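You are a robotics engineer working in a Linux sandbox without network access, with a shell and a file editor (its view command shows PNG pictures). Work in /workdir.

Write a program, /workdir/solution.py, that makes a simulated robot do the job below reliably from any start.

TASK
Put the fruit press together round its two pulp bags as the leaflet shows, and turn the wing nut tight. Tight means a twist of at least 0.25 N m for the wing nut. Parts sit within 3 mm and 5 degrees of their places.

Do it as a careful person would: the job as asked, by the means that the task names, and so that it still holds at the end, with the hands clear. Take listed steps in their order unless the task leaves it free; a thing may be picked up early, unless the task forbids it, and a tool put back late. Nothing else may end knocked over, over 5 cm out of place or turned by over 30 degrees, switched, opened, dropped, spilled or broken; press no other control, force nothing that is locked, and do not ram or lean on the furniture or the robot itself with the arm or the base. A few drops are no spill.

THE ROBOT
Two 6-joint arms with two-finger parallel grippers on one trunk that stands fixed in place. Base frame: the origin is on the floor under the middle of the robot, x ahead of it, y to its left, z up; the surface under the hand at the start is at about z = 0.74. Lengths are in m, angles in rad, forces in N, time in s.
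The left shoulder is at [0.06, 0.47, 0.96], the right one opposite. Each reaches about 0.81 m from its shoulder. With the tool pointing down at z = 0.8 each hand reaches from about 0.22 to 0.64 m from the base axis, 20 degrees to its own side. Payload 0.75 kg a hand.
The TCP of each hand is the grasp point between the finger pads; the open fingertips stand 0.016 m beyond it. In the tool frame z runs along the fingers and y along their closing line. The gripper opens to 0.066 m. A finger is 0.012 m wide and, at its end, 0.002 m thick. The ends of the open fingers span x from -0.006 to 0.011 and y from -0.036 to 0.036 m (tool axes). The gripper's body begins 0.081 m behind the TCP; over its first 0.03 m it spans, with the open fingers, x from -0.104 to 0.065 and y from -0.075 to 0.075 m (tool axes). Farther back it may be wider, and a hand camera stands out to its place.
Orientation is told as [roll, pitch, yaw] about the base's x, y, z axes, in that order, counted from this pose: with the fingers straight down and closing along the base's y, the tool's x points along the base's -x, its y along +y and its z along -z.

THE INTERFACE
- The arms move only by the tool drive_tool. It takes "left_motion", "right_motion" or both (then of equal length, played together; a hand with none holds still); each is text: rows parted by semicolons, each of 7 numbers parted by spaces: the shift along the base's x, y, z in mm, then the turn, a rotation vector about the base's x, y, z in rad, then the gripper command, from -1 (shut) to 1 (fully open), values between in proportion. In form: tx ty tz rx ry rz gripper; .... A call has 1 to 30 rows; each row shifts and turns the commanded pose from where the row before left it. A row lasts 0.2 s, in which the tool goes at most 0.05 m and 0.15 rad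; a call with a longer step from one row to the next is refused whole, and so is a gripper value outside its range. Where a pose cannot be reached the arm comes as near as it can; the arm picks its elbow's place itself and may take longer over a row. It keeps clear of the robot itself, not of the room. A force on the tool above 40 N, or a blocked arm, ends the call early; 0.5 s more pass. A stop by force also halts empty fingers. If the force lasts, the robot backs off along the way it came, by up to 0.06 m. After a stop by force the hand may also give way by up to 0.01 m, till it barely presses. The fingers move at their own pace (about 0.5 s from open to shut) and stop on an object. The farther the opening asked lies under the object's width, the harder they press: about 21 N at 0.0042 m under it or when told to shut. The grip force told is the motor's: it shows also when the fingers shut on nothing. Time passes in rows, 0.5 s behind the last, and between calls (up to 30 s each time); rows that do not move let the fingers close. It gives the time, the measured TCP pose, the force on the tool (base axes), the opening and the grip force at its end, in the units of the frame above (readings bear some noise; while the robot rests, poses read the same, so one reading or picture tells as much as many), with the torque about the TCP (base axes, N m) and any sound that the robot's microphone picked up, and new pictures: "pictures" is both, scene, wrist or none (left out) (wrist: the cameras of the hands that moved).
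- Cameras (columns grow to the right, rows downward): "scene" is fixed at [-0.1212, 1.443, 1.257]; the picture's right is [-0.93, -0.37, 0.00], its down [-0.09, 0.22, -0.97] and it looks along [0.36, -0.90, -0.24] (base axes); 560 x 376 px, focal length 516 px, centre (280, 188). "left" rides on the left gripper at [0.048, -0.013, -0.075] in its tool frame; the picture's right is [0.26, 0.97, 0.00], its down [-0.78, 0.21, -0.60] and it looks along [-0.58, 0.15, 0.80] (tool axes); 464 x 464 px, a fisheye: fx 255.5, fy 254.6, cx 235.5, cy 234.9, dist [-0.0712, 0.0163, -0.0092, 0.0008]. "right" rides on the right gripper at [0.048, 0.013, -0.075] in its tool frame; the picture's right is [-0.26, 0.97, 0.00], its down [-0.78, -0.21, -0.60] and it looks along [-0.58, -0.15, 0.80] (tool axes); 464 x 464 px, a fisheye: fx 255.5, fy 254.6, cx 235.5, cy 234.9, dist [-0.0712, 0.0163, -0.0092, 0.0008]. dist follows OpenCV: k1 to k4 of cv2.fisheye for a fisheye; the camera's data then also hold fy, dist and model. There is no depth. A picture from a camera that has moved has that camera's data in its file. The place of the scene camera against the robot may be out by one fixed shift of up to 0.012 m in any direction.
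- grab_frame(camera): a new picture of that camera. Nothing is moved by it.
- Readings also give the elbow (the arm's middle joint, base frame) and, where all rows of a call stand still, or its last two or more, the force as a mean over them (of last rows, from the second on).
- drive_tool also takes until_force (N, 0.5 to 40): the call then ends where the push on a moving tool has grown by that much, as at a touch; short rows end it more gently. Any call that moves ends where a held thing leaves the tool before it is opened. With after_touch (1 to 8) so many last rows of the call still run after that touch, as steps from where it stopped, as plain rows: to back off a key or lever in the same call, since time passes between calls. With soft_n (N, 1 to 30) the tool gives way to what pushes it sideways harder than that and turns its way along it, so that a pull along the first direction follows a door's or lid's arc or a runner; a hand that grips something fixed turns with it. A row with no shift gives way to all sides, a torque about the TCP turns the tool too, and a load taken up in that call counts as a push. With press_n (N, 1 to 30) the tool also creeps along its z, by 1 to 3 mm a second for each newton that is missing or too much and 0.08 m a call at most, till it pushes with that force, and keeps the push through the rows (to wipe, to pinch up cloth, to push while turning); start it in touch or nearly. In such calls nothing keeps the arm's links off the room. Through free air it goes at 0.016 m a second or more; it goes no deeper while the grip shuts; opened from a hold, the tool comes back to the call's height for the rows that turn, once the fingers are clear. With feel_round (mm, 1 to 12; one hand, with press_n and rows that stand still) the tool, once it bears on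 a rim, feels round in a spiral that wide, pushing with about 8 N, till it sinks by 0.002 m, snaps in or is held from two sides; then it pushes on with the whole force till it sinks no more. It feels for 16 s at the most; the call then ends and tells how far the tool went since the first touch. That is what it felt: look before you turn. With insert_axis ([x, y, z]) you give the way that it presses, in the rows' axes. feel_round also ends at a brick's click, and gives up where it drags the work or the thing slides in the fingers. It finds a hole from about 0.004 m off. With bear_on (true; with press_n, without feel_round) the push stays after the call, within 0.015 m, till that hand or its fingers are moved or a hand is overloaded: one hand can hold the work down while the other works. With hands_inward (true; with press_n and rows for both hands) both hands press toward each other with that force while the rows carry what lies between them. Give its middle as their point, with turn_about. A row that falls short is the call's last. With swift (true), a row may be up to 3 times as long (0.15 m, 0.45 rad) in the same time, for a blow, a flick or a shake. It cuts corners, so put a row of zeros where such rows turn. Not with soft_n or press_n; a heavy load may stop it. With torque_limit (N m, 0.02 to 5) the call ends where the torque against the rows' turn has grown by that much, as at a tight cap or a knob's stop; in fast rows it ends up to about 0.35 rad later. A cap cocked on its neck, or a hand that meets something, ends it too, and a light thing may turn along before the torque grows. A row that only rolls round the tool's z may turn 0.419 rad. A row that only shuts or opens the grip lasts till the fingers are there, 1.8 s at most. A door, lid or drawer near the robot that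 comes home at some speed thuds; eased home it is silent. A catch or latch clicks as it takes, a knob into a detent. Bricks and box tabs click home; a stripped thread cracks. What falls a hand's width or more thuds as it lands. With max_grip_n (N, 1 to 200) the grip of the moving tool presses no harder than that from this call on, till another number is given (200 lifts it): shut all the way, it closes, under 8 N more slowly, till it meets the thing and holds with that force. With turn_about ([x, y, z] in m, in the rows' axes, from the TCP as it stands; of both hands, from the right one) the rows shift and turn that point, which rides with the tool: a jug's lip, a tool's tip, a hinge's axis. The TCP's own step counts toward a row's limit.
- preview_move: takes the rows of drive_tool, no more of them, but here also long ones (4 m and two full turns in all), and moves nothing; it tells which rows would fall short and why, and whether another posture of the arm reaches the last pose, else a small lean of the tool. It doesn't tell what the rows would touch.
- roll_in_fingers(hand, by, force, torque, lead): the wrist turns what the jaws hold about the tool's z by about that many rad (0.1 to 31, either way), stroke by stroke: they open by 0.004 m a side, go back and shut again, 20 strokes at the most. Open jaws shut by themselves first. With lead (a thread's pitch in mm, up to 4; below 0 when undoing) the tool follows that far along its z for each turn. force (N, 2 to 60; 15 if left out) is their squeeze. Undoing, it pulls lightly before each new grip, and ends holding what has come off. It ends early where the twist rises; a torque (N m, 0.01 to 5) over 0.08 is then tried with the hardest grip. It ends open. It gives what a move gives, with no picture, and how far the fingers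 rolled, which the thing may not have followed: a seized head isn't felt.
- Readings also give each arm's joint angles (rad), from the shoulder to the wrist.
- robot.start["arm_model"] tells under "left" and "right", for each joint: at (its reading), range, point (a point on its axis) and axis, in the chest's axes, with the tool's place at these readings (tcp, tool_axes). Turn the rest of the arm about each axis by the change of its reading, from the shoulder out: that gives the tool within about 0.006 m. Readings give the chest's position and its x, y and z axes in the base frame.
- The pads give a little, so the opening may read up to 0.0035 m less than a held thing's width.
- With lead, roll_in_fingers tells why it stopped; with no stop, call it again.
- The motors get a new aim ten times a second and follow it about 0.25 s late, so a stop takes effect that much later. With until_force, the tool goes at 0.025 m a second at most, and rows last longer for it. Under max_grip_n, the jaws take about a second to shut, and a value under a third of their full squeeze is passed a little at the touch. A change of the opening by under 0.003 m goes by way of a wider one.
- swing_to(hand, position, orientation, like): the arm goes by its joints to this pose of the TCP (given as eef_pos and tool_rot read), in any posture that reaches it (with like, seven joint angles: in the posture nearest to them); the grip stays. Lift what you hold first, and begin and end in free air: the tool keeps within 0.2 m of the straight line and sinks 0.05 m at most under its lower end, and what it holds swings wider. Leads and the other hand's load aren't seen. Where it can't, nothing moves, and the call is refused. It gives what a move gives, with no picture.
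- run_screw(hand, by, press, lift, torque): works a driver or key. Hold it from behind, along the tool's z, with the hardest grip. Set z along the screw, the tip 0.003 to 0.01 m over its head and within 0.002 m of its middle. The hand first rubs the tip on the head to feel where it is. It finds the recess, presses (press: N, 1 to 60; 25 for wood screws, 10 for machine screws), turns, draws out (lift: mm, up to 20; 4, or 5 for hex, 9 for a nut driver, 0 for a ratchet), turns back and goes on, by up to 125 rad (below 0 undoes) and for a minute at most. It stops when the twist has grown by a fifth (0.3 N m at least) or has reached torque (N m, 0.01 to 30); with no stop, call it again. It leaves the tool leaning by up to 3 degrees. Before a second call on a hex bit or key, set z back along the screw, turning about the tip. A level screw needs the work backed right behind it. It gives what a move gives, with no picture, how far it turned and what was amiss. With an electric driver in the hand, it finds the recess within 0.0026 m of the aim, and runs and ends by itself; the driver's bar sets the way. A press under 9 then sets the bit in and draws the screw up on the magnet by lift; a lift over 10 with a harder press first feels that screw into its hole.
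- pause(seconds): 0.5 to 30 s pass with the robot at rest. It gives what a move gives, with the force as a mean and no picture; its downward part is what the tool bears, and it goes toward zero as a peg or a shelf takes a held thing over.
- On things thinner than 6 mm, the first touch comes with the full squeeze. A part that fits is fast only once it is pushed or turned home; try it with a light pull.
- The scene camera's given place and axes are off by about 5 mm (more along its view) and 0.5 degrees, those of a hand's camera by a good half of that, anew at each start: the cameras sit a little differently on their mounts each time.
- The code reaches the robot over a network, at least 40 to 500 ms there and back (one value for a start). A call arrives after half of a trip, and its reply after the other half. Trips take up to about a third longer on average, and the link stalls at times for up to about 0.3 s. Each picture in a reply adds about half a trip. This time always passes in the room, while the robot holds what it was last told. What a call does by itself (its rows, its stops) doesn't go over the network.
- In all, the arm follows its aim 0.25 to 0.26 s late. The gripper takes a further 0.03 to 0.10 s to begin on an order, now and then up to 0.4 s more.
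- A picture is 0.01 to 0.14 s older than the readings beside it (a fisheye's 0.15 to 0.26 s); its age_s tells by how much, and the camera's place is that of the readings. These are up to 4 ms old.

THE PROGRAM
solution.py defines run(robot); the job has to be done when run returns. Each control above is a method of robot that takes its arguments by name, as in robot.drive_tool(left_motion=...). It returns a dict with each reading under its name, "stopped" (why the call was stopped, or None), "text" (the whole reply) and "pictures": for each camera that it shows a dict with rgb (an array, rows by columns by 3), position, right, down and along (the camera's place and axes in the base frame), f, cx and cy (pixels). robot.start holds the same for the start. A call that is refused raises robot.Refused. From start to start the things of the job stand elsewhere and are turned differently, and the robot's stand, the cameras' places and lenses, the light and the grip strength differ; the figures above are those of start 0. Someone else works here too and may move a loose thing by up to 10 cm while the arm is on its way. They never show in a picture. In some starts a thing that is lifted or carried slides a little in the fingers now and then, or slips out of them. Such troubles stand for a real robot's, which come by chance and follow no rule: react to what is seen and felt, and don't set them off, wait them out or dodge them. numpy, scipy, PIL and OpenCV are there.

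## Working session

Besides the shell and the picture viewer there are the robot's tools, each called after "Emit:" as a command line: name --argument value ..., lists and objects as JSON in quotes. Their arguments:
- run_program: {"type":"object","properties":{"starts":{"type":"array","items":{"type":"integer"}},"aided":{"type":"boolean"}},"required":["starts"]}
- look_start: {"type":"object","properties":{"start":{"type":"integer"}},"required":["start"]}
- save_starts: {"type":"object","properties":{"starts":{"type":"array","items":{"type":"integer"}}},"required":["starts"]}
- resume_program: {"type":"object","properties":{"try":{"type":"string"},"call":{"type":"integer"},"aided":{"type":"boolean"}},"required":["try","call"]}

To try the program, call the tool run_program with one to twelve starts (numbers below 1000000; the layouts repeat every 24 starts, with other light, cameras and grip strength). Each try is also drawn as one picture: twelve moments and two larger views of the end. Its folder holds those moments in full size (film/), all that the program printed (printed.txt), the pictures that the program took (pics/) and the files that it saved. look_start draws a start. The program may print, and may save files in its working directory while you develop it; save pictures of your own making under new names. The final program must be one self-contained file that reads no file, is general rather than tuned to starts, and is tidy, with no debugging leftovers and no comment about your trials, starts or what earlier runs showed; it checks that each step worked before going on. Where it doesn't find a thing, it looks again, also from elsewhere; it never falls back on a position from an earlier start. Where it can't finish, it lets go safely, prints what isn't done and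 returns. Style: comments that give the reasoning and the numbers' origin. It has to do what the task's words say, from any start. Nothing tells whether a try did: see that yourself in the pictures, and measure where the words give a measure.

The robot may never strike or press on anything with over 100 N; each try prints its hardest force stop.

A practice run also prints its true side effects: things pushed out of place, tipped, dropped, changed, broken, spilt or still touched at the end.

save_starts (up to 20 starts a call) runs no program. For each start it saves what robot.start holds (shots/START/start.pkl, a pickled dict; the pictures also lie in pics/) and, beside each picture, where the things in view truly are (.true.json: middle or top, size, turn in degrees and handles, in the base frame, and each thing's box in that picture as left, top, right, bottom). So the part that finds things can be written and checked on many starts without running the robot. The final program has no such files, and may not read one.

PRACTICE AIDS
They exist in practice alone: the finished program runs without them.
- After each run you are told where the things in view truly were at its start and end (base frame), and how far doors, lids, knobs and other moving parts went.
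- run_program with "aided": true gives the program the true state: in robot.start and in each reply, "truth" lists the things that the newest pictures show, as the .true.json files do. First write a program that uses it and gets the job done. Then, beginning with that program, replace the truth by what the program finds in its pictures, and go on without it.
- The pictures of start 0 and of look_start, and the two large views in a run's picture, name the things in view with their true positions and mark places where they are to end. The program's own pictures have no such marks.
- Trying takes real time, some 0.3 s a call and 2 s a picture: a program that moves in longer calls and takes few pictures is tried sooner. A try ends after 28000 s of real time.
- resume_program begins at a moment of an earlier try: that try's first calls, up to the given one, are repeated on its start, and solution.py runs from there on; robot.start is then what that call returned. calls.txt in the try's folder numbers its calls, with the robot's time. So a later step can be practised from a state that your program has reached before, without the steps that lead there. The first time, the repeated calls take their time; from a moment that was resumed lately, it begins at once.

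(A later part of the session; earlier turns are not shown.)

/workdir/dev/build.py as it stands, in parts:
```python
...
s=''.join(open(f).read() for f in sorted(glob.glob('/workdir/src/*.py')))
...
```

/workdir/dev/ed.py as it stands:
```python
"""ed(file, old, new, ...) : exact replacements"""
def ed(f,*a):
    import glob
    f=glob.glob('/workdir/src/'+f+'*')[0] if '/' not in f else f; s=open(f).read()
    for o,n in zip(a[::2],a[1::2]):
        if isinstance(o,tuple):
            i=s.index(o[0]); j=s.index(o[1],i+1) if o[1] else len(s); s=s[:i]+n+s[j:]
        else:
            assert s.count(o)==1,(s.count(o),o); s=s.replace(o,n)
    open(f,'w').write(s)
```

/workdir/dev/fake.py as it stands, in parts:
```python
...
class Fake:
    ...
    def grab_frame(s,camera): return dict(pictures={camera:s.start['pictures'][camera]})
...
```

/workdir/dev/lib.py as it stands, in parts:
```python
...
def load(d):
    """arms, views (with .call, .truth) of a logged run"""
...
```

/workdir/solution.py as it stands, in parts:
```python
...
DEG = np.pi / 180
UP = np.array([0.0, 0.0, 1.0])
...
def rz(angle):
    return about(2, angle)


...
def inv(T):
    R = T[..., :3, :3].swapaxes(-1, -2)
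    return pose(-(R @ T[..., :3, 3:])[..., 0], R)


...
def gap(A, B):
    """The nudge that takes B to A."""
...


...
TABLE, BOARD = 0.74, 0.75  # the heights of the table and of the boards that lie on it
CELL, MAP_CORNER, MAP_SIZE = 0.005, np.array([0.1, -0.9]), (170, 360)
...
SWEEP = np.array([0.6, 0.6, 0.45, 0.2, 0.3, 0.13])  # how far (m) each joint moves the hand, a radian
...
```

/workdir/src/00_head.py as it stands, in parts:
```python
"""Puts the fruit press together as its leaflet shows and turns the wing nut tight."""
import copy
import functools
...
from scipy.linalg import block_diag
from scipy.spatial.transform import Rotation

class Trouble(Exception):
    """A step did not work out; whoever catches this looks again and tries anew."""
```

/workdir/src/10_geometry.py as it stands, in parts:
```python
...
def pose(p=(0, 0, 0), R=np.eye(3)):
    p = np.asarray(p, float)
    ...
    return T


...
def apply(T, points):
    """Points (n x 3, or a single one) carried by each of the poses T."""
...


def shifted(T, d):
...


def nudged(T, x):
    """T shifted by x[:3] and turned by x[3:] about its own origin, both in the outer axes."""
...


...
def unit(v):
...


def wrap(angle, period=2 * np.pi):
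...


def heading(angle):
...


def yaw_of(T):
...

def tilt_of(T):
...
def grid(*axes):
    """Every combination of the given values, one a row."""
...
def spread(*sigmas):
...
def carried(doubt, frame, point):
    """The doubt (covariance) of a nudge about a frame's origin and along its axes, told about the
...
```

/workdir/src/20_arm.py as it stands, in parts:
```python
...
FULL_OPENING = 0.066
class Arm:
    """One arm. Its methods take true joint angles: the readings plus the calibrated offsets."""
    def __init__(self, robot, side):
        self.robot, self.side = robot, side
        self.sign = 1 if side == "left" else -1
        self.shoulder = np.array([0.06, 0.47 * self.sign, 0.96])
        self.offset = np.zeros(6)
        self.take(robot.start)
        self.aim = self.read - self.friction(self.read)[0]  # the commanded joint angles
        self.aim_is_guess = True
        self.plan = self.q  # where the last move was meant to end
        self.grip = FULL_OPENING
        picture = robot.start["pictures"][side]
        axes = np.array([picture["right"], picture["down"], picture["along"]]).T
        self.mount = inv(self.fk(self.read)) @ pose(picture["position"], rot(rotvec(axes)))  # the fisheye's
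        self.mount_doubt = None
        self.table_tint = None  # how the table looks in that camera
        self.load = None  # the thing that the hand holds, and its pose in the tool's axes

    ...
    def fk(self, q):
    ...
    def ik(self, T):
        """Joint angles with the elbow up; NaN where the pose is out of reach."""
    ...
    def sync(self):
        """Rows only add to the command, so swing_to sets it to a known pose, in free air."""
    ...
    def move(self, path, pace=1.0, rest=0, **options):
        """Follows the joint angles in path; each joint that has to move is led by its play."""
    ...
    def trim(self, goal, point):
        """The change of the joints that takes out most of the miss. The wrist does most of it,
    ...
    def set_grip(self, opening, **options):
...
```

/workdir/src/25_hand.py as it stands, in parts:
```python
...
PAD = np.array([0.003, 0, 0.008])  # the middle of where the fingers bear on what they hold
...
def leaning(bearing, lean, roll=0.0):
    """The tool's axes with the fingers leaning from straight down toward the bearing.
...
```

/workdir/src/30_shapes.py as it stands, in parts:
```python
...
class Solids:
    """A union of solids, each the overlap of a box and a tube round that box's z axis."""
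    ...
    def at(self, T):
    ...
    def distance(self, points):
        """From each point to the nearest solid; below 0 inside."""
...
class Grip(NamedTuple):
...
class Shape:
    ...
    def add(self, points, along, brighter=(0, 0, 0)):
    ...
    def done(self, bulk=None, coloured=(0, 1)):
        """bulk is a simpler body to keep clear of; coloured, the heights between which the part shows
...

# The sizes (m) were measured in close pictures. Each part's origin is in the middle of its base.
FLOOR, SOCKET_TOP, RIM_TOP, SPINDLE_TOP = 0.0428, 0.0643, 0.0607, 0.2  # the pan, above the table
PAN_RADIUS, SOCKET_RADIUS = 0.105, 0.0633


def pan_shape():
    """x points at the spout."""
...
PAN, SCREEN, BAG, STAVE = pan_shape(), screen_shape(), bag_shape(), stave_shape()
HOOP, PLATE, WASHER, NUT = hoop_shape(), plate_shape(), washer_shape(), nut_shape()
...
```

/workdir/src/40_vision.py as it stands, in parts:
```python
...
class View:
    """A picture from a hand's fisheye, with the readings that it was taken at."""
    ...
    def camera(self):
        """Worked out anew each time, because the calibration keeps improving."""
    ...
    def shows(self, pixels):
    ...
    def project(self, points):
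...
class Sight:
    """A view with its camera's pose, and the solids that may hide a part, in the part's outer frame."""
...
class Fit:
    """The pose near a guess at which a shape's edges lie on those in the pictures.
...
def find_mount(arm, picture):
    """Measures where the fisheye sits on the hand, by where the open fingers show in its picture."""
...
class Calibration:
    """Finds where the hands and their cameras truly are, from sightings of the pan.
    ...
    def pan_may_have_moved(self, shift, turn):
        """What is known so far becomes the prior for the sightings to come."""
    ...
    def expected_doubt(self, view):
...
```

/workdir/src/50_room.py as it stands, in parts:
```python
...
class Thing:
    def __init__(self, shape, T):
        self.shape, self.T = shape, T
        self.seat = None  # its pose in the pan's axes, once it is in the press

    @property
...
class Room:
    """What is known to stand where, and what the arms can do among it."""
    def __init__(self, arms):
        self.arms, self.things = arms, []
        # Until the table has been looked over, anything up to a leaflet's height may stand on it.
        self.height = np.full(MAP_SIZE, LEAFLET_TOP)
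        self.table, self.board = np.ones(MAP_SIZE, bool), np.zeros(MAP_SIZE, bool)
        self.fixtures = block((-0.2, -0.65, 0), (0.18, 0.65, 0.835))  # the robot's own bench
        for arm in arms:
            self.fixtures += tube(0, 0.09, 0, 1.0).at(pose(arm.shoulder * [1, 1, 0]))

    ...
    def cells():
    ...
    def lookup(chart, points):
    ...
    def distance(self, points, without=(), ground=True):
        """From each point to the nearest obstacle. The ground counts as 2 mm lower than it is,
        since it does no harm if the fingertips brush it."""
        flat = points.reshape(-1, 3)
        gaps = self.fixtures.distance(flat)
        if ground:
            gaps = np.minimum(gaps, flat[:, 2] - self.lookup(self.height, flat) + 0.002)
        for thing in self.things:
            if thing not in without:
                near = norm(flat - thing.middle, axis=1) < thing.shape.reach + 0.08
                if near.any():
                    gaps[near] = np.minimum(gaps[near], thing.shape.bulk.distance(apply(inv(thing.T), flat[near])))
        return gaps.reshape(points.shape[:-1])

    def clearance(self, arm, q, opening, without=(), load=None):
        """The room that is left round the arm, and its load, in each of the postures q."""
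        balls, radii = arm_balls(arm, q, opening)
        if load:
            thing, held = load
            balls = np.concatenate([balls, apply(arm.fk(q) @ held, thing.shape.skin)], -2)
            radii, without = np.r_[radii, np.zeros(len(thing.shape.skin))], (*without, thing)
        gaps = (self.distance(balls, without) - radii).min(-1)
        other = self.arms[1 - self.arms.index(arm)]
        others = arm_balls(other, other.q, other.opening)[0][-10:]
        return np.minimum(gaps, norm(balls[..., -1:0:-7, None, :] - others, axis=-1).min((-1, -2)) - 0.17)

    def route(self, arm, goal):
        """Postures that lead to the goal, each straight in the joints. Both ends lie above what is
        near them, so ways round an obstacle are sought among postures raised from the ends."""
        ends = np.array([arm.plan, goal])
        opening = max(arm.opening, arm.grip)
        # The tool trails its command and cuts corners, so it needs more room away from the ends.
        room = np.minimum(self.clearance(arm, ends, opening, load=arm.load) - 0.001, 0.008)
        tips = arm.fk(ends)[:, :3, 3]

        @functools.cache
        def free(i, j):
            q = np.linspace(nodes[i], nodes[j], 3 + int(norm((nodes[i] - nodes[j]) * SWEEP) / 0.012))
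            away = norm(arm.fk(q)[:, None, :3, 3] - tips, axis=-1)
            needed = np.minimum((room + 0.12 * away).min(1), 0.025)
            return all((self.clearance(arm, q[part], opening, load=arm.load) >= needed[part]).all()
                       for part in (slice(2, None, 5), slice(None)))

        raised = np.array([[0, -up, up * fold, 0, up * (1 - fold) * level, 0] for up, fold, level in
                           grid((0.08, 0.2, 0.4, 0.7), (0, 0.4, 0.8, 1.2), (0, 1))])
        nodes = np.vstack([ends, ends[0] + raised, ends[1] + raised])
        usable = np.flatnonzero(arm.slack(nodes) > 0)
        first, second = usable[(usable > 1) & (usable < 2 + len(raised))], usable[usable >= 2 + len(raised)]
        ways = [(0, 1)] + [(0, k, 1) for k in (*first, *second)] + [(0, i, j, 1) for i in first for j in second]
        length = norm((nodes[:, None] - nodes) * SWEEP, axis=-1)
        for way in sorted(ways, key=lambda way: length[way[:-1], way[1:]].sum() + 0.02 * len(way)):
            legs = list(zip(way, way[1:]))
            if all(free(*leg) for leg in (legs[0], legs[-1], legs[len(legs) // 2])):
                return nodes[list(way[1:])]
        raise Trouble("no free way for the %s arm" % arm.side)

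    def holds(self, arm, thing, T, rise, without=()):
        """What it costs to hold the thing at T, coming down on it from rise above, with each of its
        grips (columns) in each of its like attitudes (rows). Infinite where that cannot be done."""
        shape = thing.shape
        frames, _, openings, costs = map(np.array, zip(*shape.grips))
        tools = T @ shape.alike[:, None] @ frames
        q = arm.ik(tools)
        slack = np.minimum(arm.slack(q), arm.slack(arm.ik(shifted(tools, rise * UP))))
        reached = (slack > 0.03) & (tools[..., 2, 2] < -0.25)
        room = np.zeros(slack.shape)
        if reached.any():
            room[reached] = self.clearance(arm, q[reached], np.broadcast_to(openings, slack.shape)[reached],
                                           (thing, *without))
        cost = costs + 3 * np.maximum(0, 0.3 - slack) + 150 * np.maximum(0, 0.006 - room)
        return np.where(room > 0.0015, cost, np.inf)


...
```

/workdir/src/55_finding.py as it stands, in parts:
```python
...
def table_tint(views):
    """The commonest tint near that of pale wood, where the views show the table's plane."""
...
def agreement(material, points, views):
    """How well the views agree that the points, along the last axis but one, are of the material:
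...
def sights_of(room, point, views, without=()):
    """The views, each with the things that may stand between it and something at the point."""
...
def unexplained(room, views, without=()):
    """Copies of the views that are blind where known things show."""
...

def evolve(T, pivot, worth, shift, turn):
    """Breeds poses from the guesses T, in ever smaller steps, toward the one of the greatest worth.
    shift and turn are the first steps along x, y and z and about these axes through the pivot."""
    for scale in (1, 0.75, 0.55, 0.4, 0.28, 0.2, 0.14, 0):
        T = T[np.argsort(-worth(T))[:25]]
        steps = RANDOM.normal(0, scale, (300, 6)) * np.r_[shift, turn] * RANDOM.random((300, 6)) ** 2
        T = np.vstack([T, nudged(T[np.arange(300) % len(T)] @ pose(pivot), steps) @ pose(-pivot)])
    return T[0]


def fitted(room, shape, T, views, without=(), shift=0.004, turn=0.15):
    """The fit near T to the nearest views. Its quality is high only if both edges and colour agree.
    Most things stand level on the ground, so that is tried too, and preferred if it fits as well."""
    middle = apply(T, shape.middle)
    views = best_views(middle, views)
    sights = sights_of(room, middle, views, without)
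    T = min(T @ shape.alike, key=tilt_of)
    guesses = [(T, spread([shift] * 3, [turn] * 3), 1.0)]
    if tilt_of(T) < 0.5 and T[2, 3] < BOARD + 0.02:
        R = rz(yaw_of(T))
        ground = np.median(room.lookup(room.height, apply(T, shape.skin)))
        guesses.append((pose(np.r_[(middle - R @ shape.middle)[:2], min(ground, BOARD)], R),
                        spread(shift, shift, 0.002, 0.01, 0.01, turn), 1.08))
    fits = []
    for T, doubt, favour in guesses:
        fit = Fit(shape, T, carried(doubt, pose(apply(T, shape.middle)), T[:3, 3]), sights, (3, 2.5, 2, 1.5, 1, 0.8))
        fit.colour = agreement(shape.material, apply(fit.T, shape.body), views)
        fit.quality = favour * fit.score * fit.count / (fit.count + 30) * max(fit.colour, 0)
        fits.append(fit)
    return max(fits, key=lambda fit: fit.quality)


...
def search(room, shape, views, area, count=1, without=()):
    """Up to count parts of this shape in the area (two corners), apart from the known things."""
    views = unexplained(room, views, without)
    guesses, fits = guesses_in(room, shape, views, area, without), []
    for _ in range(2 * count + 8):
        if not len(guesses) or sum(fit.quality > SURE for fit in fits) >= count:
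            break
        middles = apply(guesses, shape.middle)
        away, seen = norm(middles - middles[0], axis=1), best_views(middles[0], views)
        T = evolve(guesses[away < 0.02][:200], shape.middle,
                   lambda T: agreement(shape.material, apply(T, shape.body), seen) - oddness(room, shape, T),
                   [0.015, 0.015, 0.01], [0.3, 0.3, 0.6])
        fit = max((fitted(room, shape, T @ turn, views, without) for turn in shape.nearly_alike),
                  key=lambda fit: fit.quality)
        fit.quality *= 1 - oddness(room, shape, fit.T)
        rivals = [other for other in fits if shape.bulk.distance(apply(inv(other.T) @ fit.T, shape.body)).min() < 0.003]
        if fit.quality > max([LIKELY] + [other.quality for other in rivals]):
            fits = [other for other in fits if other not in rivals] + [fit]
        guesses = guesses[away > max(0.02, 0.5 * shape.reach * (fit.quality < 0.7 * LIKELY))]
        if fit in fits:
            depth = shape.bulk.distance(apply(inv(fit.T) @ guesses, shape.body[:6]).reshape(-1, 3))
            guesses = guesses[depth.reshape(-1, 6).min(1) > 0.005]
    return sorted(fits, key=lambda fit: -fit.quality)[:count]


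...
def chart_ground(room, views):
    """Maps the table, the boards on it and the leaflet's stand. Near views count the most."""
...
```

View /workdir/v/a.png

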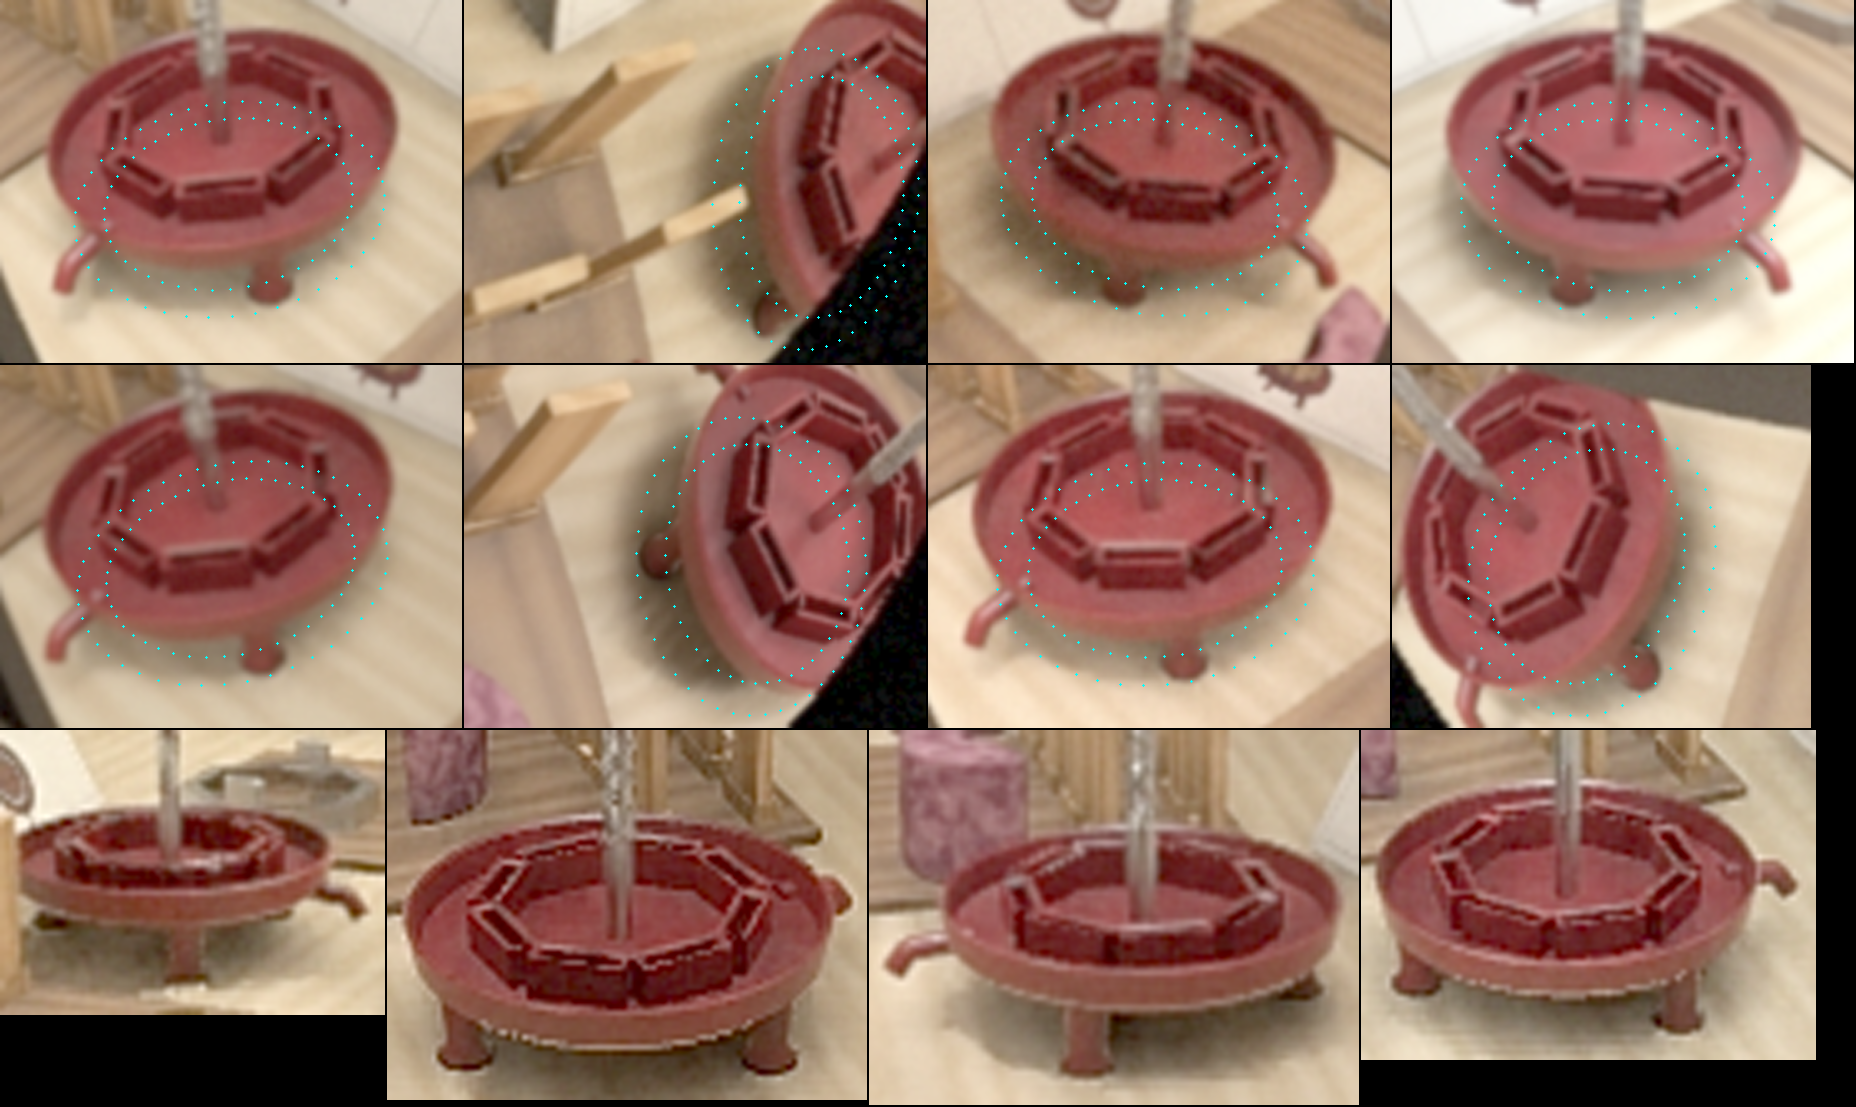

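```bash
cd /workdir && python - <<'E'
exec(open('dev/ed.py').read())
ed('50',
'''        self.seat = None  # its pose in the pan's axes, once it is in the press
''','''        self.quality = quality  # how well the pictures bore that pose out
        self.seat = None  # its place in the press, once it is there
''',
"    def __init__(self, shape, T):","    def __init__(self, shape, T, quality=0.0):",
'''        # Until the table has been looked over, anything up to a leaflet's height may stand on it.
        self.height = np.full(MAP_SIZE, LEAFLET_TOP)
''','''        self.unknown_top = LEAFLET_TOP  # how high things that have not been found yet may stand
        self.height = self.lowest = np.full(MAP_SIZE, TABLE)  # the ground's height: at most, at least
''',
"gaps = np.minimum(gaps, flat[:, 2] - self.lookup(self.height, flat) + 0.002)",
"gaps = np.minimum(gaps, flat[:, 2] - np.maximum(self.lookup(self.height, flat), self.unknown_top) + 0.002)",
('        gaps = (self.distance(balls','    def route'),'''        return (self.distance(balls, without) - radii).min(-1)

    def go(self, arm, q):
        """Takes the arm there through free air. One arm works at a time; the other waits aside."""
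        for other in self.arms:
            if other is not arm and not other.parked:
                self.park(other)
        if arm.aim_is_guess:
            arm.sync()
        arm.parked = False
        arm.move(self.route(arm, q), pace=0.6 if arm.load else 0.9, rest=2)

    def park(self, arm):
        bearing = arm.sign * 60 * DEG
        q = arm.ik(pose(arm.shoulder + 0.3 * heading(bearing) + 0.14 * UP, leaning(bearing, 0)))
        if arm.aim_is_guess:
            arm.sync()
        arm.move(self.route(arm, q), pace=0.9)
        arm.parked = True

''',
('    def holds','SWEEP = '),'''    def holds(self, arm, thing, T, rise, grips=None, release=False):
        """What it costs to hold the thing at T, coming down on it from rise above, with each of its
        grips (columns) in each of its like attitudes (rows). Infinite where that cannot be done."""
        frames, widths, openings, costs = map(np.array, zip(*grips or thing.shape.grips))
        openings = widths + LET_GO if release else openings
        tools = T @ thing.shape.alike[:, None] @ frames
        q = arm.ik(tools)
        slack = np.minimum(arm.slack(q), arm.slack(arm.ik(shifted(tools, rise * UP))))
        reached = (slack > 0.03) & (tools[..., 2, 2] < -0.25)
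        room = np.zeros(slack.shape)
        if reached.any():
            room[reached] = self.clearance(arm, q[reached], np.broadcast_to(openings, slack.shape)[reached], [thing])
        cost = costs + 3 * np.maximum(0, 0.3 - slack) + 150 * np.maximum(0, 0.005 - room)
        return np.where(room > 0.001, cost, np.inf)


LET_GO = 0.005  # how much wider than a part the fingers must open to be rid of it
''')
ed('20',"        self.load = None ","        self.parked = False\n        self.load = None ")
ed('30','''PAN_RADIUS, SOCKET_RADIUS = 0.105, 0.0633
''','''PAN_RADIUS, SOCKET_RADIUS = 0.105, 0.0633
FEET = 0.083 * heading(np.radians([60, 180, 300]))  # each is 0.026 across
SPOUT = np.array([[x, 0, 0.044] for x in (0.114, 0.119, 0.124, 0.128)])
''')
ed('55',('def evolve','def fitted'),'''def evolve(T, worth, doubt, pivot):
    """Breeds poses from the guesses T, in ever smaller steps, toward the one of the greatest worth.
    doubt sets the first steps, which turn about the pivot."""
    for scale in (1, 0.75, 0.55, 0.4, 0.28, 0.2, 0.14, 0):
        T = T[np.argsort(-worth(T))[:25]]
        steps = (RANDOM.normal(0, scale, (300, 6)) * RANDOM.random((300, 6)) ** 2) @ np.linalg.cholesky(doubt).T
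        T = np.vstack([T, nudged(T[np.arange(300) % len(T)] @ pose(pivot), steps) @ pose(-pivot)])
    return T[0]


''',
'''        T = evolve(guesses[away < 0.02][:200], shape.middle,
''','''        T = evolve(guesses[away < 0.02][:200],
''',"                   [0.015, 0.015, 0.01], [0.3, 0.3, 0.6])","                   spread(0.015, 0.015, 0.01, 0.3, 0.3, 0.6), shape.middle)")
E
cat > src/60_eyes.py <<'E'
# ---------------------------------------------------------------- looking
PARTS = {STAVE: 8, BAG: 2, PLATE: 1, SCREEN: 1, HOOP: 1, NUT: 1, WASHER: 1}  # the tall ones hide the others
CLEAR_RAY = np.array([0, -math.sin(0.3), math.cos(0.3)])  # in the fisheye's axes, just past the fingertips


class Eyes:
    """Takes pictures from well chosen places, and keeps what is known of the room true to them."""

    def __init__(self, robot, room):
        self.robot, self.room = robot, room
        self.calibration = self.pan = None

    def look(self, arm):
        if arm.load:
            thing, held = arm.load
            thing.T = arm.tool @ held
        return View(arm, self.robot.grab_frame(camera=arm.side)["pictures"][arm.side])

    def vantages(self, arm, point, distances):
        """Free postures in which the fisheye looks at the point, and the fisheye's places."""
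        bearing = math.atan2(*(point - arm.shoulder)[1::-1])
        *angles, distance = grid(bearing + np.radians([-70, -35, 0, 35, 70]), np.radians([-15, 0, 15, 30, 45, 60]),
                                 np.radians([-90, -45, 0, 45, 90]), distances).T
        R = leaning(*angles) @ arm.mount[:3, :3]
        eyes = point - distance[:, None] * (R @ CLEAR_RAY)
        q = arm.ik(pose(eyes, R) @ inv(arm.mount))
        usable = arm.slack(q) > 0.12
        if usable.any():
            usable[usable] = self.room.clearance(arm, q[usable], FULL_OPENING, load=arm.load) > 0.025
        return q[usable], eyes[usable]

    def look_at(self, point, unlike=(), arms=None, nearest=0.2):
        """Looks at the point from near by and steeply, and from another side than the given views did."""
        choices = []
        for arm in arms or self.room.arms:
            q, eyes = self.vantages(arm, point, nearest + np.array([0, 0.05, 0.1, 0.17, 0.25]))
            if not len(q):
                continue
            rays = unit(eyes - point)
            hidden = self.room.distance(point + rays[:, None] * np.linspace(0.06, 0.2, 15)[:, None], ground=False) < 0
            cost = (4 * norm(eyes - point, axis=1) - rays[:, 2] + 0.6 * hidden.any(1)
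                    + 0.3 * norm((q - arm.q) * SWEEP, axis=1))
            for view in unlike:
                off = view.camera[:3, 3] - point
                if norm(off) < nearest + 0.2 and view.shows(view.project(point)):
                    cost += 0.8 * np.exp(-(norm(rays - unit(off), axis=1) / 0.35) ** 2)
            choices += [(cost[i], arm, q[i]) for i in np.argsort(cost)[:4]]
        for _, arm, q in sorted(choices, key=lambda choice: choice[0]):
            with contextlib.suppress(NoWay):
                self.room.go(arm, q)
                if not arm.load and arm.grip < FULL_OPENING:
                    arm.set_grip(FULL_OPENING)
                return [self.look(arm)]
        return []

    def survey(self, earlier=()):
        """Looks the table over, each hand its own half."""
        views = []
        for arm in self.room.arms:
            for x, y in ((0.3, 0.52), (0.5, 0.5), (0.68, 0.45), (0.66, 0.27), (0.48, 0.29), (0.3, 0.3),
                         (0.3, 0.08), (0.46, 0.06), (0.62, 0.06)):
                views += self.look_at(np.array([x, arm.sign * y, BOARD]), earlier, [arm], nearest=0.3)
        return views

    def sight_pan(self, view):
        """Where the pan is as this view has it, which is what counts for the hand that took it."""
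        expected, doubt = self.calibration.pan, self.calibration.expected_doubt(view)
        starts = [expected]
        if doubt[0, 0] + doubt[1, 1] > 0.004 ** 2:
            ring, prior = heading(np.arange(24) * np.pi / 12), np.linalg.inv(doubt)

            def worth(T):
                inside, outside = (agreement(RED, apply(T, radius * ring + 0.055 * UP), [view])
                                   for radius in (0.097, 0.12))
                off = gap(T, expected)
                return inside - outside - 0.01 * ((off @ prior) * off).sum(1)

            guesses = nudged(expected, RANDOM.multivariate_normal(np.zeros(6), doubt, 2000))
            T = evolve(guesses, worth, doubt / 4, np.zeros(3))
            turns = np.radians([-18, -9, 0, 9, 18]) if doubt[5, 5] > 0.15 ** 2 else np.radians([-4, 0, 4])
            starts = T @ pose(R=rz(turns + wrap(yaw_of(expected) - yaw_of(T))))
        sights = sights_of(self.room, self.pan.middle, [view], [self.pan])
        fit = max((Fit(PAN, expected, doubt, sights, start=start) for start in starts), key=lambda fit: fit.score)
        note("pan", fit.score, fit.count, gap(fit.T, expected) * 1e3)  #dev
        if fit.score < 0.55 or fit.count < 120:
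            return None
        seen = inv(view.camera) @ fit.T
        self.calibration.add(view, fit)
        self.follow_pan()
        return view.camera @ seen

    def follow_pan(self):
        self.pan.T = self.calibration.pan
        for thing in self.room.things:
            if thing.seat:
                thing.T = self.pan.T @ thing.in_pan

    def pan_roughly(self, views):
        """The middle of the largest patch of red."""
        points = np.c_[self.room.cells(), np.full(np.prod(MAP_SIZE), TABLE + 0.05)]
        red = np.maximum(agreement(RED, points[:, None], views), 0).reshape(MAP_SIZE)
        red = ndimage.gaussian_filter(red, 0.05 / CELL)
        return points[red.argmax()] - 0.05 * UP if red.max() > 0.2 else None

    def find_spout(self, views):
        """The sockets repeat every eighth of a turn; only the spout tells which way the pan faces."""
        turned = self.calibration.pan @ pose(R=rz(np.arange(8) * np.pi / 4))
        self.calibration.pan = turned[agreement(RED, apply(turned, SPOUT), views).argmax()]
        self.calibration.pan_may_have_moved(0, 0)
        self.follow_pan()

    def calibrate(self, views):
        """Each hand looks at the pan from those postures that tell the most about its errors."""
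        point = self.pan_roughly(views)
        if point is None:
            raise Trouble("the pan is not to be seen")
        self.calibration = calibration = Calibration(self.room.arms, pose(point))
        self.pan = Thing(PAN, calibration.pan)
        self.room.things = [self.pan]
        for arm in self.room.arms[::-1]:
            q, eyes = self.vantages(arm, point + 0.05 * UP, (0.27, 0.32, 0.37, 0.42))
            slopes = np.array([calibration.slopes(arm, posture - arm.offset, point) for posture in q])
            noise = calibration.NOISE * (norm(eyes - point, axis=1)[:, None, None] / 0.28) ** 3
            tried, good = np.zeros(len(q)), 0
            for _ in range(10):
                gain = (np.linalg.slogdet(slopes @ calibration.doubt @ slopes.swapaxes(1, 2) + noise)[1]
                        - np.linalg.slogdet(noise)[1])
                best = np.argmax(gain - 3 * tried)
                tried += np.exp(-(norm(q - q[best], axis=1) / 0.5) ** 2)
                self.room.go(arm, q[best])
                views.append(self.look(arm))
                good += self.sight_pan(views[-1]) is not None
                if good == 6:
                    break
            else:
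                raise Trouble("the %s hand's camera could not make out the pan" % arm.side)
        self.find_spout(views[-12:])

    def refind_pan(self, arms=None):
        """After the pan has been moved."""
        views = []
        for _ in range(3):
            point = self.pan.T[:3, 3] + 0.05 * UP
            for _ in range(2):
                views += self.look_at(point, views, arms, nearest=0.28)
            point = self.pan_roughly(views)
            if point is not None:
                self.calibration.pan = pose(np.r_[point[:2], self.pan.T[2, 3]], self.pan.T[:3, :3])
                self.calibration.pan_may_have_moved(0.03, 0.3)
                if sum(self.sight_pan(view) is not None for view in views) >= 2:
                    return self.find_spout(views)
        raise Trouble("the pan is not to be seen")

    def take_stock(self, views):
        """Finds the loose parts, and looks again from elsewhere at what is doubtful or missing."""
        room = self.room
        for attempt in range(5):
            room.things = [thing for thing in room.things if thing.quality > SURE or thing.seat or thing is self.pan]
            missing = []
            for shape, count in PARTS.items():
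                count -= sum(thing.shape is shape for thing in room.things)
                fits = search(room, shape, views, WORK_AREA, count) if count else []
                room.things += [Thing(shape, fit.T, fit.quality) for fit in fits]
                missing += [shape] * (count - len(fits))
            loose = [thing for thing in room.things if not thing.seat and thing is not self.pan]
            for thing in loose:  # now that it is known what hides what
                fit = fitted(room, thing.shape, thing.T, unexplained(room, views, [thing]), [thing])
                thing.T, thing.quality = fit.T, fit.quality
            note("stock", [(t.shape.name[-5:], t.quality) for t in loose if t.quality < 0.6], [s.name for s in missing])  #dev
            spots = [thing.middle for thing in sorted(loose, key=lambda thing: thing.quality)
                     if thing.quality < (0.45 if attempt == 0 else 0.35)][:4]
            if not missing and (not spots or attempt > 1):
                room.unknown_top = 0
                return
            room.unknown_top = BOARD + 0.11  # a stave in the rack
            staves = [thing.middle for thing in loose if thing.shape is STAVE]
            if STAVE in missing and staves:
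                spots += [np.mean(staves, 0) + (0.03, y, 0) for y in (-0.1, 0, 0.1)]
            if missing and (attempt > 0 or not spots):
                views += self.survey(views)
            for spot in spots:
                views += self.look_at(spot, views)
        raise Trouble("not to be found: " + ", ".join(shape.name for shape in missing))

    def start_over(self):
        """Looks the whole table over afresh."""
        views = self.survey()
        if self.calibration is None:
            for arm in self.room.arms:
                arm.table_tint = table_tint([view for view in views if view.arm is arm])
            self.calibrate(views)
            chart_ground(self.room, views)
        for thing in self.room.things:
            thing.quality = 0.0
        self.take_stock(views)

    def refind(self, thing):
        """Looks for a loose thing round where it was last, and then everywhere."""
        views, middle = [], thing.middle * [1, 1, 0] + BOARD * UP
        top, self.room.unknown_top = self.room.unknown_top, BOARD + 2 * thing.shape.middle[2]
        try:
            for reach in (0.16, 0.3):
                for _ in range(3):
                    views += self.look_at(middle, views, nearest=reach + 0.1)
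                area = np.clip([middle[:2] - reach, middle[:2] + reach], *WORK_AREA)
                fits = search(self.room, thing.shape, views, area, without=[thing])
                if fits and fits[0].quality > 0.35:
                    thing.T, thing.quality = fits[0].T, fits[0].quality
                    note("refound", thing.shape.name, thing.quality, thing.middle - middle, tilt_of(thing.T))  #dev
                    return
        finally:
            self.room.unknown_top = top
        self.start_over()

    def in_hand(self, view, shift, turn):
        """Measures how the load lies in the fingers, which leave it free only along their faces."""
        thing, held = view.arm.load
        doubt = carried(spread(shift, 0.0005, shift, 0.02, turn, 0.02), pose(PAD), held[:3, 3])
        fit = Fit(thing.shape, held, doubt, [Sight(view, view.arm.mount, Solids())], (7, 5, 3.5, 2.5, 1.5, 1, 0.8, 0.8))
        note("held", fit.score, fit.count, gap(fit.T, held) * 1e3)  #dev
        if fit.score > 0.35:
            view.arm.load = thing, fit.T
            thing.T = view.arm.tool @ fit.T
        return fit.score > 0.35
E
cat > src/70_hands.py <<'E'
# ---------------------------------------------------------------- picking and placing
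class Place(NamedTuple):
    """Where a part is to go."""
    T: np.ndarray  # in the pan's axes if it is in the press, else in the room's
    in_press: bool = False
    catches: tuple = ()  # the heights over the place at which the part may catch on a rim
    drop: float = 0.0  # from how high it may be let slide home where the fingers have no room


def lift_for(shape):
    """How far the fingers must rise to be clear of a part, or the part to be out of its socket."""
    return 0.045


class Hands:
    def __init__(self, room, eyes):
        self.room, self.eyes = room, eyes

    def pose_of(self, place):
        return self.eyes.pan.T @ place.T if place.in_press else place.T

    def pick_costs(self, arm, thing, T):
        return self.room.holds(arm, thing, T, lift_for(thing.shape))

    def place_costs(self, arm, thing, place, grips=None):
        """As Room.holds, for each height of letting go; and these heights."""
        drops = np.linspace(0, place.drop, 1 + math.ceil(place.drop / 0.004))
        rise = max((*place.catches, 0.03)) + 0.015
        return np.array([self.room.holds(arm, thing, shifted(self.pose_of(place), drop * UP), rise - drop, grips, True)
                         + 50 * drop for drop in drops]), drops

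    def place_table(self, thing, place):
        """The cost of putting the thing there, for each arm (rows) and grip (columns)."""
        return np.array([self.place_costs(arm, thing, place)[0].min((0, 1)) for arm in self.room.arms])

    def pick_table(self, thing, T):
        return np.array([self.pick_costs(arm, thing, T).min(0) for arm in self.room.arms])

    def straight(self, arm, goal, pace=0.5, bias=0.0, **options):
        """Moves the tool to the goal along a line; bias is added to the joints' angles."""
        start = arm.fk(arm.plan - bias)
        way = gap(goal, start)
        count = 1 + int(max(norm(way[:3]) / 0.015, norm(way[3:]) / 0.1))
        path = arm.ik(nudged(start, np.outer(np.arange(1, count + 1) / count, way)))
        if np.isnan(path).any():
            raise NoWay("the %s arm cannot reach that far" % arm.side)
        arm.move(path + bias, pace, rest=1, **options)

    def settle(self, arm, goal, point, tolerance):
        """Trims the tool onto the goal by its readings; returns the joints' bias that does it."""
        for _ in range(4):
            miss = arm.miss(goal, point)
            note("miss", miss * 1e3)  #dev
            if norm(miss[:2]) < tolerance and abs(miss[2]) < 3 * tolerance and norm(miss[3:]) < 0.02:
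                break
            arm.move([arm.plan + arm.trim(goal, point)], rest=1)
        return arm.plan - arm.ik(goal)

    def rise(self, arm, height):
        """Straight up, as far as the arm reaches."""
        path = arm.ik(shifted(arm.fk(arm.plan), np.outer(np.linspace(0, height, 2 + int(height / 0.015))[1:], UP)))
        path = path[np.cumprod(arm.slack(path) > -0.05) > 0]
        if len(path):
            arm.move(path, 0.4)

    def pick(self, arm, thing, index):
        """Takes the thing with its grip of that index."""
        shape, room = thing.shape, self.room
        grip, lift = shape.grips[index], lift_for(shape)

        def tool_pose():
            costs = room.holds(arm, thing, thing.T, lift, [grip])[:, 0]
            tools = thing.T @ shape.alike @ grip.T
            costs = costs + 0.1 * np.nan_to_num(norm(arm.ik(tools)[:, 3:] - [0, 1.3, 0], axis=1))
            costs = costs + 0.3 * np.nan_to_num(norm(arm.ik(tools) - arm.q, axis=1)) * (not arm.parked) * looked
            if not np.isfinite(costs.min()):
                raise NoWay("no room to take the " + shape.name)
            return tools[costs.argmin()]

        looked = False
        room.go(arm, arm.ik(shifted(tool_pose(), lift * UP)))
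        if arm.grip < FULL_OPENING:
            arm.set_grip(FULL_OPENING)
        views = unexplained(room, [self.eyes.look(arm)], [thing])
        fit = max((fitted(room, shape, thing.T @ turn, views, [thing], 0.004, 0.1, 7) for turn in shape.nearly_alike),
                  key=lambda fit: fit.quality)
        note("pick", shape.name, arm.side, index, fit.score, fit.colour, fit.count, (apply(fit.T, shape.middle) - thing.middle) * 1e3, tilt_of(fit.T))  #dev
        if fit.quality < LIKELY:
            raise Trouble("the %s is not where it was" % shape.name)
        thing.T, looked = fit.T, True
        tool = tool_pose()
        room.go(arm, arm.ik(shifted(tool, lift * UP)))
        arm.set_grip(grip.opening)
        self.straight(arm, shifted(tool, 0.024 * UP))
        bias = self.settle(arm, shifted(tool, 0.024 * UP), PAD, 0.0012)
        for height in (0.008, 0):
            self.straight(arm, shifted(tool, height * UP), 0.3, bias)
            miss = arm.miss(shifted(tool, height * UP), PAD)
            note("down", miss * 1e3)  #dev
            if miss[2] < -0.004:
                raise Trouble("the fingers struck the " + shape.name)
        arm.set_grip(0)
        note("shut", arm.opening, grip.width, arm.miss(tool, PAD) * 1e3)  #dev
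        if not -0.006 < arm.opening - grip.width < 0.004:
            raise Trouble("the fingers missed the " + shape.name)
        held = inv(arm.tool) @ tool @ inv(grip.T)
        held[1, 3] = inv(grip.T)[1, 3]  # the fingers have centred it
        arm.load = thing, held
        self.rise(arm, lift)
        arm.move([], rest=1)
        self.eyes.in_hand(self.eyes.look(arm), 0.002, 0.08)

    def put(self, arm, place):
        """Lowers the load onto its place and lets go."""
        thing, held = arm.load
        shape, room, eyes = thing.shape, self.room, self.eyes
        costs, drops = self.place_costs(arm, thing, place, [Grip(inv(held), arm.opening + 0.002, 0, 0)])
        if not np.isfinite(costs.min()):
            raise NoWay("no room to put the %s down" % shape.name)
        drop, attitude, _ = np.unravel_index(costs.argmin(), costs.shape)
        drop, top = drops[drop], max((*place.catches, 0.004)) + 0.008
        goal = self.pose_of(place) @ shape.alike[attitude]
        note("put", shape.name, arm.side, place.in_press, costs.min(), drop)  #dev

        def tool_at(height):
            return shifted(goal, height * UP) @ inv(arm.load[1])

        room.go(arm, arm.ik(tool_at(top + 0.007)))
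        for attempt in range(4):
            view = eyes.look(arm)
            eyes.in_hand(view, 0.002, 0.06)
            if place.in_press:
                pan = eyes.sight_pan(view)
                if pan is None:
                    raise PanMoved("the pan is not where it was")
                goal = pan @ place.T @ shape.alike[attitude]
            point = apply(inv(tool_at(0)), self.pose_of(place)[:3, 3])
            self.straight(arm, tool_at(top - 0.003), 0.3)
            bias = self.settle(arm, tool_at(top - 0.003), point, 0.0007)
            stages = sorted({max(drop, catch - 0.006) for catch in place.catches} | {drop}, reverse=True)
            for height in stages:
                self.straight(arm, tool_at(height), 0.25, bias)
                miss = arm.miss(tool_at(height), point)
                note("down", height, miss * 1e3, arm.reply[arm.side + "_force"])  #dev
                if miss[2] < -0.0035:
                    break
            else:
                view = eyes.look(arm)
                eyes.in_hand(view, 0.002, 0.06)
                miss = gap(thing.T, shifted(goal, drop * UP))
                note("seat", miss * 1e3)  #dev
                if miss[2] < 0.004:
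                    break
            self.straight(arm, tool_at(top + 0.004), 0.3, bias)
        else:
            raise Trouble("the %s does not go into its place" % shape.name)
        arm.load = None
        thing.T = goal
        arm.set_grip(arm.opening + 0.002 + LET_GO)
        self.rise(arm, lift_for(shape))
        if place.in_press:
            thing.seat, thing.in_pan = place, place.T @ shape.alike[attitude]
            eyes.calibration.pan_may_have_moved(0.0005, 0.003)

    def carry(self, thing, place):
        costs = self.pick_table(thing, thing.T) + self.place_table(thing, place)
        if not np.isfinite(costs.min()):
            raise NoWay("no hand can take the %s there" % thing.shape.name)
        arm, index = np.unravel_index(costs.argmin(), costs.shape)
        self.pick(self.room.arms[arm], thing, index)
        self.put(self.room.arms[arm], place)

    def free_spots(self, thing, count):
        """Random places on level ground where the thing stands well clear of the others."""
        room, shape = self.room, thing.shape
        points = np.c_[RANDOM.uniform((0.2, -0.55), (0.6, 0.55), (4000, 2)), np.zeros(4000)]
        points[:, 2] = room.lookup(room.height, points)
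        radius = norm((shape.skin - shape.middle)[:, :2], axis=1).max()
        rim = points[:, None] + (radius + 0.015) * heading(np.arange(12) * np.pi / 6)
        level = (room.lookup(room.table, rim) & (room.lookup(room.height, rim) == points[:, 2:])
                 & (room.lookup(room.lowest, rim) == points[:, 2:])).all(1)
        points = points[level & (room.distance(points + 0.01 * UP, [thing], ground=False) > radius + 0.025)][:count]
        R = rz(RANDOM.uniform(0, 2 * np.pi, len(points)))
        return [Place(T) for T in pose(points - R @ (shape.middle * [1, 1, 0]), R)]

    def best_stop(self, thing, stops, onward):
        """The best of the stops on the thing's way to a place whose costs are onward, and its cost."""
        first, best = self.pick_table(thing, thing.T), (None, np.inf)
        for stop in stops:
            there = self.pick_table(thing, self.pose_of(stop))
            cost = (first + there).min() + (there + onward).min()
            if cost < best[1]:
                best = stop, cost
        return best

    def bring(self, thing, place, stops=None, onward=None):
        """Takes the thing to the place, by way of a stop where it changes hands or grips if need be."""
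        onward = self.place_table(thing, place)
        direct = (self.pick_table(thing, thing.T) + onward).min()
        if direct > 1.5:
            stop, cost = self.best_stop(thing, self.free_spots(thing, 120) if stops is None else stops, onward)
            note("relay", thing.shape.name, direct, cost)  #dev
            if cost + 1 < direct:
                self.carry(thing, stop)
                thing.seat = None
        self.carry(thing, place)
E
cat > src/80_job.py <<'E'
# ---------------------------------------------------------------- the job
def seat(height, catches, drop=0.0, turn=0.0, radius=0.0):
    """A place in the press; all heights are over the table."""
    return Place(pose(radius * heading(turn) + height * UP, rz(turn)), True, tuple(c - height for c in catches), drop)


SCREEN_TOP = FLOOR + 0.0023
BAG_TOP, STAVE_TOP = SCREEN_TOP + 0.08, FLOOR + 0.11
HUB_TOP = BAG_TOP + 0.05
SEATS = {SCREEN: [seat(FLOOR, [SPINDLE_TOP, SOCKET_TOP], 0.032)],
         BAG: [seat(SCREEN_TOP, [BAG_TOP, SOCKET_TOP], 0.024, turn) for turn in (0, np.pi)],
         STAVE: [seat(FLOOR, [SOCKET_TOP], 0, k * np.pi / 4, SOCKET_RADIUS) for k in range(8)],
         HOOP: [seat(STAVE_TOP - 0.018, [STAVE_TOP])],
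         PLATE: [seat(BAG_TOP, [SPINDLE_TOP, STAVE_TOP + 0.003])],
         WASHER: [seat(HUB_TOP, [SPINDLE_TOP], 0.004)],
         NUT: [seat(SPINDLE_TOP, [SPINDLE_TOP])]}


class Job:
    def __init__(self, robot):
        self.room = Room([Arm(robot, "left"), Arm(robot, "right")])
        self.eyes = Eyes(robot, self.room)
        self.hands = Hands(self.room, self.eyes)
        for arm in self.room.arms:
            find_mount(arm, robot.start["pictures"][arm.side])

    def loose(self, shape):
        return [thing for thing in self.room.things if thing.shape is shape and not thing.seat]

    def free_seats(self, shape):
        return [seat for seat in SEATS[shape] if all(thing.seat is not seat for thing in self.room.things)]

    def pan_target(self):
        """Where the pan had best stand, and the things in its way there. For the nut one hand must
        reach it straight from above; the nearer it is to the staves' hand, the fewer change hands."""
        room, pan = self.room, self.eyes.pan
        shifts = np.c_[grid(np.arange(-0.26, 0.011, 0.005), np.arange(-0.1, 0.101, 0.005)), np.zeros(55 * 41)]
        way = pan.T[:3, 3] + shifts[:, None] * np.linspace(0.25, 1, 7)[:, None]
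        # The pan swings round by some degrees as it is pulled, so its feet need room.
        margin = CELL * ndimage.distance_transform_edt(room.table & (room.height == TABLE))
        feet = room.lookup(margin, way[:, :, None] + FEET @ pan.T[:3, :3].T).min(2)
        left, right = (norm((way[:, -1] - arm.shoulder)[:, :2], axis=1) for arm in room.arms)
        cost = (20 * np.maximum(0, np.minimum(left, right) - 0.51) + 2 * np.maximum(0, left - 0.5)
                + 0.5 * np.maximum(0, right - 0.55) + 0.3 * norm(shifts, axis=1)
                + 40 * np.maximum(0, 0.035 - feet[:, -1]) + 40 * np.maximum(0, 0.025 - feet.min(1)))
        spout = way + 0.12 * pan.T[:3, 0]
        blocked = {}
        for thing in room.things:
            if thing is not pan and not thing.seat:
                skin = apply(thing.T, thing.shape.skin)[::3, :2]
                body, tip = (norm(at[..., None, :2] - skin, axis=-1).min((1, 2)) for at in (way, spout))
                blocked[thing] = (body < PAN_RADIUS + 0.025) | (tip < 0.04)
                cost = cost + blocked[thing] * (1.0 if thing.shape is STAVE else 0.06)
        cost[norm(shifts, axis=1).argmin()] = min(cost[norm(shifts, axis=1).argmin()], 9) - 0.06
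        best = cost.argmin()
        note("target", shifts[best], cost[best], left[best], right[best], feet[best].min())  #dev
        return shifts[best], [thing for thing in blocked if blocked[thing][best]]

    def clear_away(self, thing, shift):
        """Sets a thing down out of the pan's way, where it can be taken on to its seat."""
        room, hands, pan = self.room, self.hands, self.eyes.pan
        ghosts = [Thing(PAN, shifted(pan.T, share * shift)) for share in (0.5, 1)]
        room.things += ghosts
        stops = hands.free_spots(thing, 120)
        room.things = room.things[:-2]
        place = SEATS[thing.shape][0]
        pan.T, T = ghosts[1].T, pan.T
        onward = np.minimum(hands.place_table(thing, place), 3)
        pan.T = T
        stop, _ = hands.best_stop(thing, stops, onward)
        if stop is None:
            raise NoWay("no place to put the %s aside" % thing.shape.name)
        hands.carry(thing, stop)

    def drag_pan(self, shift):
        """Pulls the pan by its rim, which is gripped as nearly ahead of its middle as can be."""
        room, hands, pan = self.room, self.hands, self.eyes.pan
        ahead, choices = math.atan2(shift[1], shift[0]), []
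        for arm in room.arms:
            aside, lean, roll, flip = grid(np.radians(np.arange(-90, 91, 7.5)), np.radians([-15, 0, 10, 20]),
                                           [0], [-1, 1]).T
            R = leaning(ahead + aside + np.pi, lean, flip * np.pi / 2)
            tools = pose(pan.T[:3, 3] + 0.103 * heading(ahead + aside) + 0.0545 * UP - R @ PAD, R)
            q = arm.ik(np.stack([shifted(tools, step) for step in (0 * UP, 0.045 * UP, shift, shift + 0.045 * UP)]))
            slack = arm.slack(q).min(0)
            usable = (slack > 0.05) & (np.abs(wrap(ahead + aside - yaw_of(pan.T))) > 0.25)
            for i in np.flatnonzero(usable):
                if room.clearance(arm, q[:, i], 0.03, [pan]).min() > 0.01:
                    choices.append((abs(aside[i]) + abs(lean[i]) + 3 * max(0, 0.25 - slack[i]), arm, tools[i]))
        if not choices:
            raise NoWay("no hand can reach the pan's rim")
        cost, arm, tool = min(choices, key=lambda choice: choice[0])
        note("drag", arm.side, cost)  #dev
        room.go(arm, arm.ik(shifted(tool, 0.045 * UP)))
        held, seen = inv(pan.T) @ tool, self.eyes.sight_pan(self.eyes.look(arm))
        if seen is None:
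            raise PanMoved("the pan is not where it was")
        tool = seen @ held
        arm.set_grip(0.024)
        hands.straight(arm, tool, 0.3)
        arm.set_grip(0)
        note("rim", arm.opening, arm.miss(tool, PAD) * 1e3)  #dev
        hands.straight(arm, shifted(tool, shift), 0.2)
        note("pulled", arm.opening, arm.miss(shifted(tool, shift), PAD) * 1e3, arm.reply[arm.side + "_force"])  #dev
        arm.move([arm.q], rest=1)  # takes the strain off the arm before the fingers open
        pan.T = shifted(pan.T, (arm.tool - tool)[:3, 3] * [1, 1, 0])
        arm.set_grip(0.024)
        hands.rise(arm, 0.05)
        self.eyes.refind_pan()

    def pull_pan_near(self):
        for _ in range(8):
            shift, things = self.pan_target()
            if norm(shift) < 0.012:
                return
            if things:
                self.clear_away(things[0], shift)
            else:
                self.drag_pan(shift * max(0.7, min(1, 0.05 / norm(shift))))

    def fit_next(self, shape):
        """Puts in one part of this kind. Parts are matched with seats so that the grips suit both,
        and the seat that would be hardest to fill last comes first."""
        room, hands = self.room, self.hands
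        things, seats = self.loose(shape), self.free_seats(shape)
        picks = np.array([hands.pick_table(thing, thing.T) for thing in things])
        costs = np.array([(picks + hands.place_table(things[0], seat)).min((1, 2)) for seat in seats])
        costs = np.minimum(costs, 5 + np.minimum(picks.min((1, 2)), 5))
        partners = linear_sum_assignment(costs)[1]
        late = []
        for seat, partner in zip(seats, partners):
            others = [Thing(shape, hands.pose_of(other)) for other in seats if other is not seat]
            room.things += others
            late.append((picks[partner] + hands.place_table(things[0], seat)).min())
            room.things = room.things[:len(room.things) - len(others)]
        first = np.lexsort((costs[np.arange(len(seats)), partners], np.minimum(late, 9)))[-1]
        note("next", shape.name, costs[np.arange(len(seats)), partners], np.array(late), first)  #dev
        stops = [seat for seat in seats if seat is not seats[first]] if shape is STAVE else None
        hands.bring(things[partners[first]], seats[first], stops)

    def run(self):
        for arm in self.room.arms:
            self.room.park(arm)
        self.eyes.start_over()
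        self.pull_pan_near()
        for shape in SEATS:
            while self.free_seats(shape) and shape is not NUT:
                self.fit_next(shape)
E
python - <<'E'
exec(open('dev/ed.py').read())
ed('00',"import copy","import contextlib\nimport copy","from scipy.spatial","from scipy.optimize import linear_sum_assignment\nfrom scipy.spatial",
'''tries anew."""
''','''tries anew."""


class NoWay(Trouble):
    """The arms cannot do what was planned; nothing has been moved for it."""


class PanMoved(Trouble):
    """The pan does not show where it should."""
''')
ed('50','raise Trouble("no free way','raise NoWay("no free way')
ed('55',"shift=0.004, turn=0.15):","shift=0.004, turn=0.15, width=3):","sights, (3, 2.5, 2, 1.5, 1, 0.8))","sights,\n                  np.geomspace(width, 0.8, 6))")
E
cat dev/build.py
```

```text
"""build.py [extra.py ...]: concatenates src/*.py (and dev extras) into solution.py"""
import sys,glob
s=''.join(open(f).read() for f in sorted(glob.glob('/workdir/src/*.py')))
for f in sys.argv[1:]: s+='\n'+open(f).read()
open('/workdir/solution.py','w').write(s.rstrip()+'\n'); compile(s,'solution.py','exec'); print(s.count('\n'),'lines')
```

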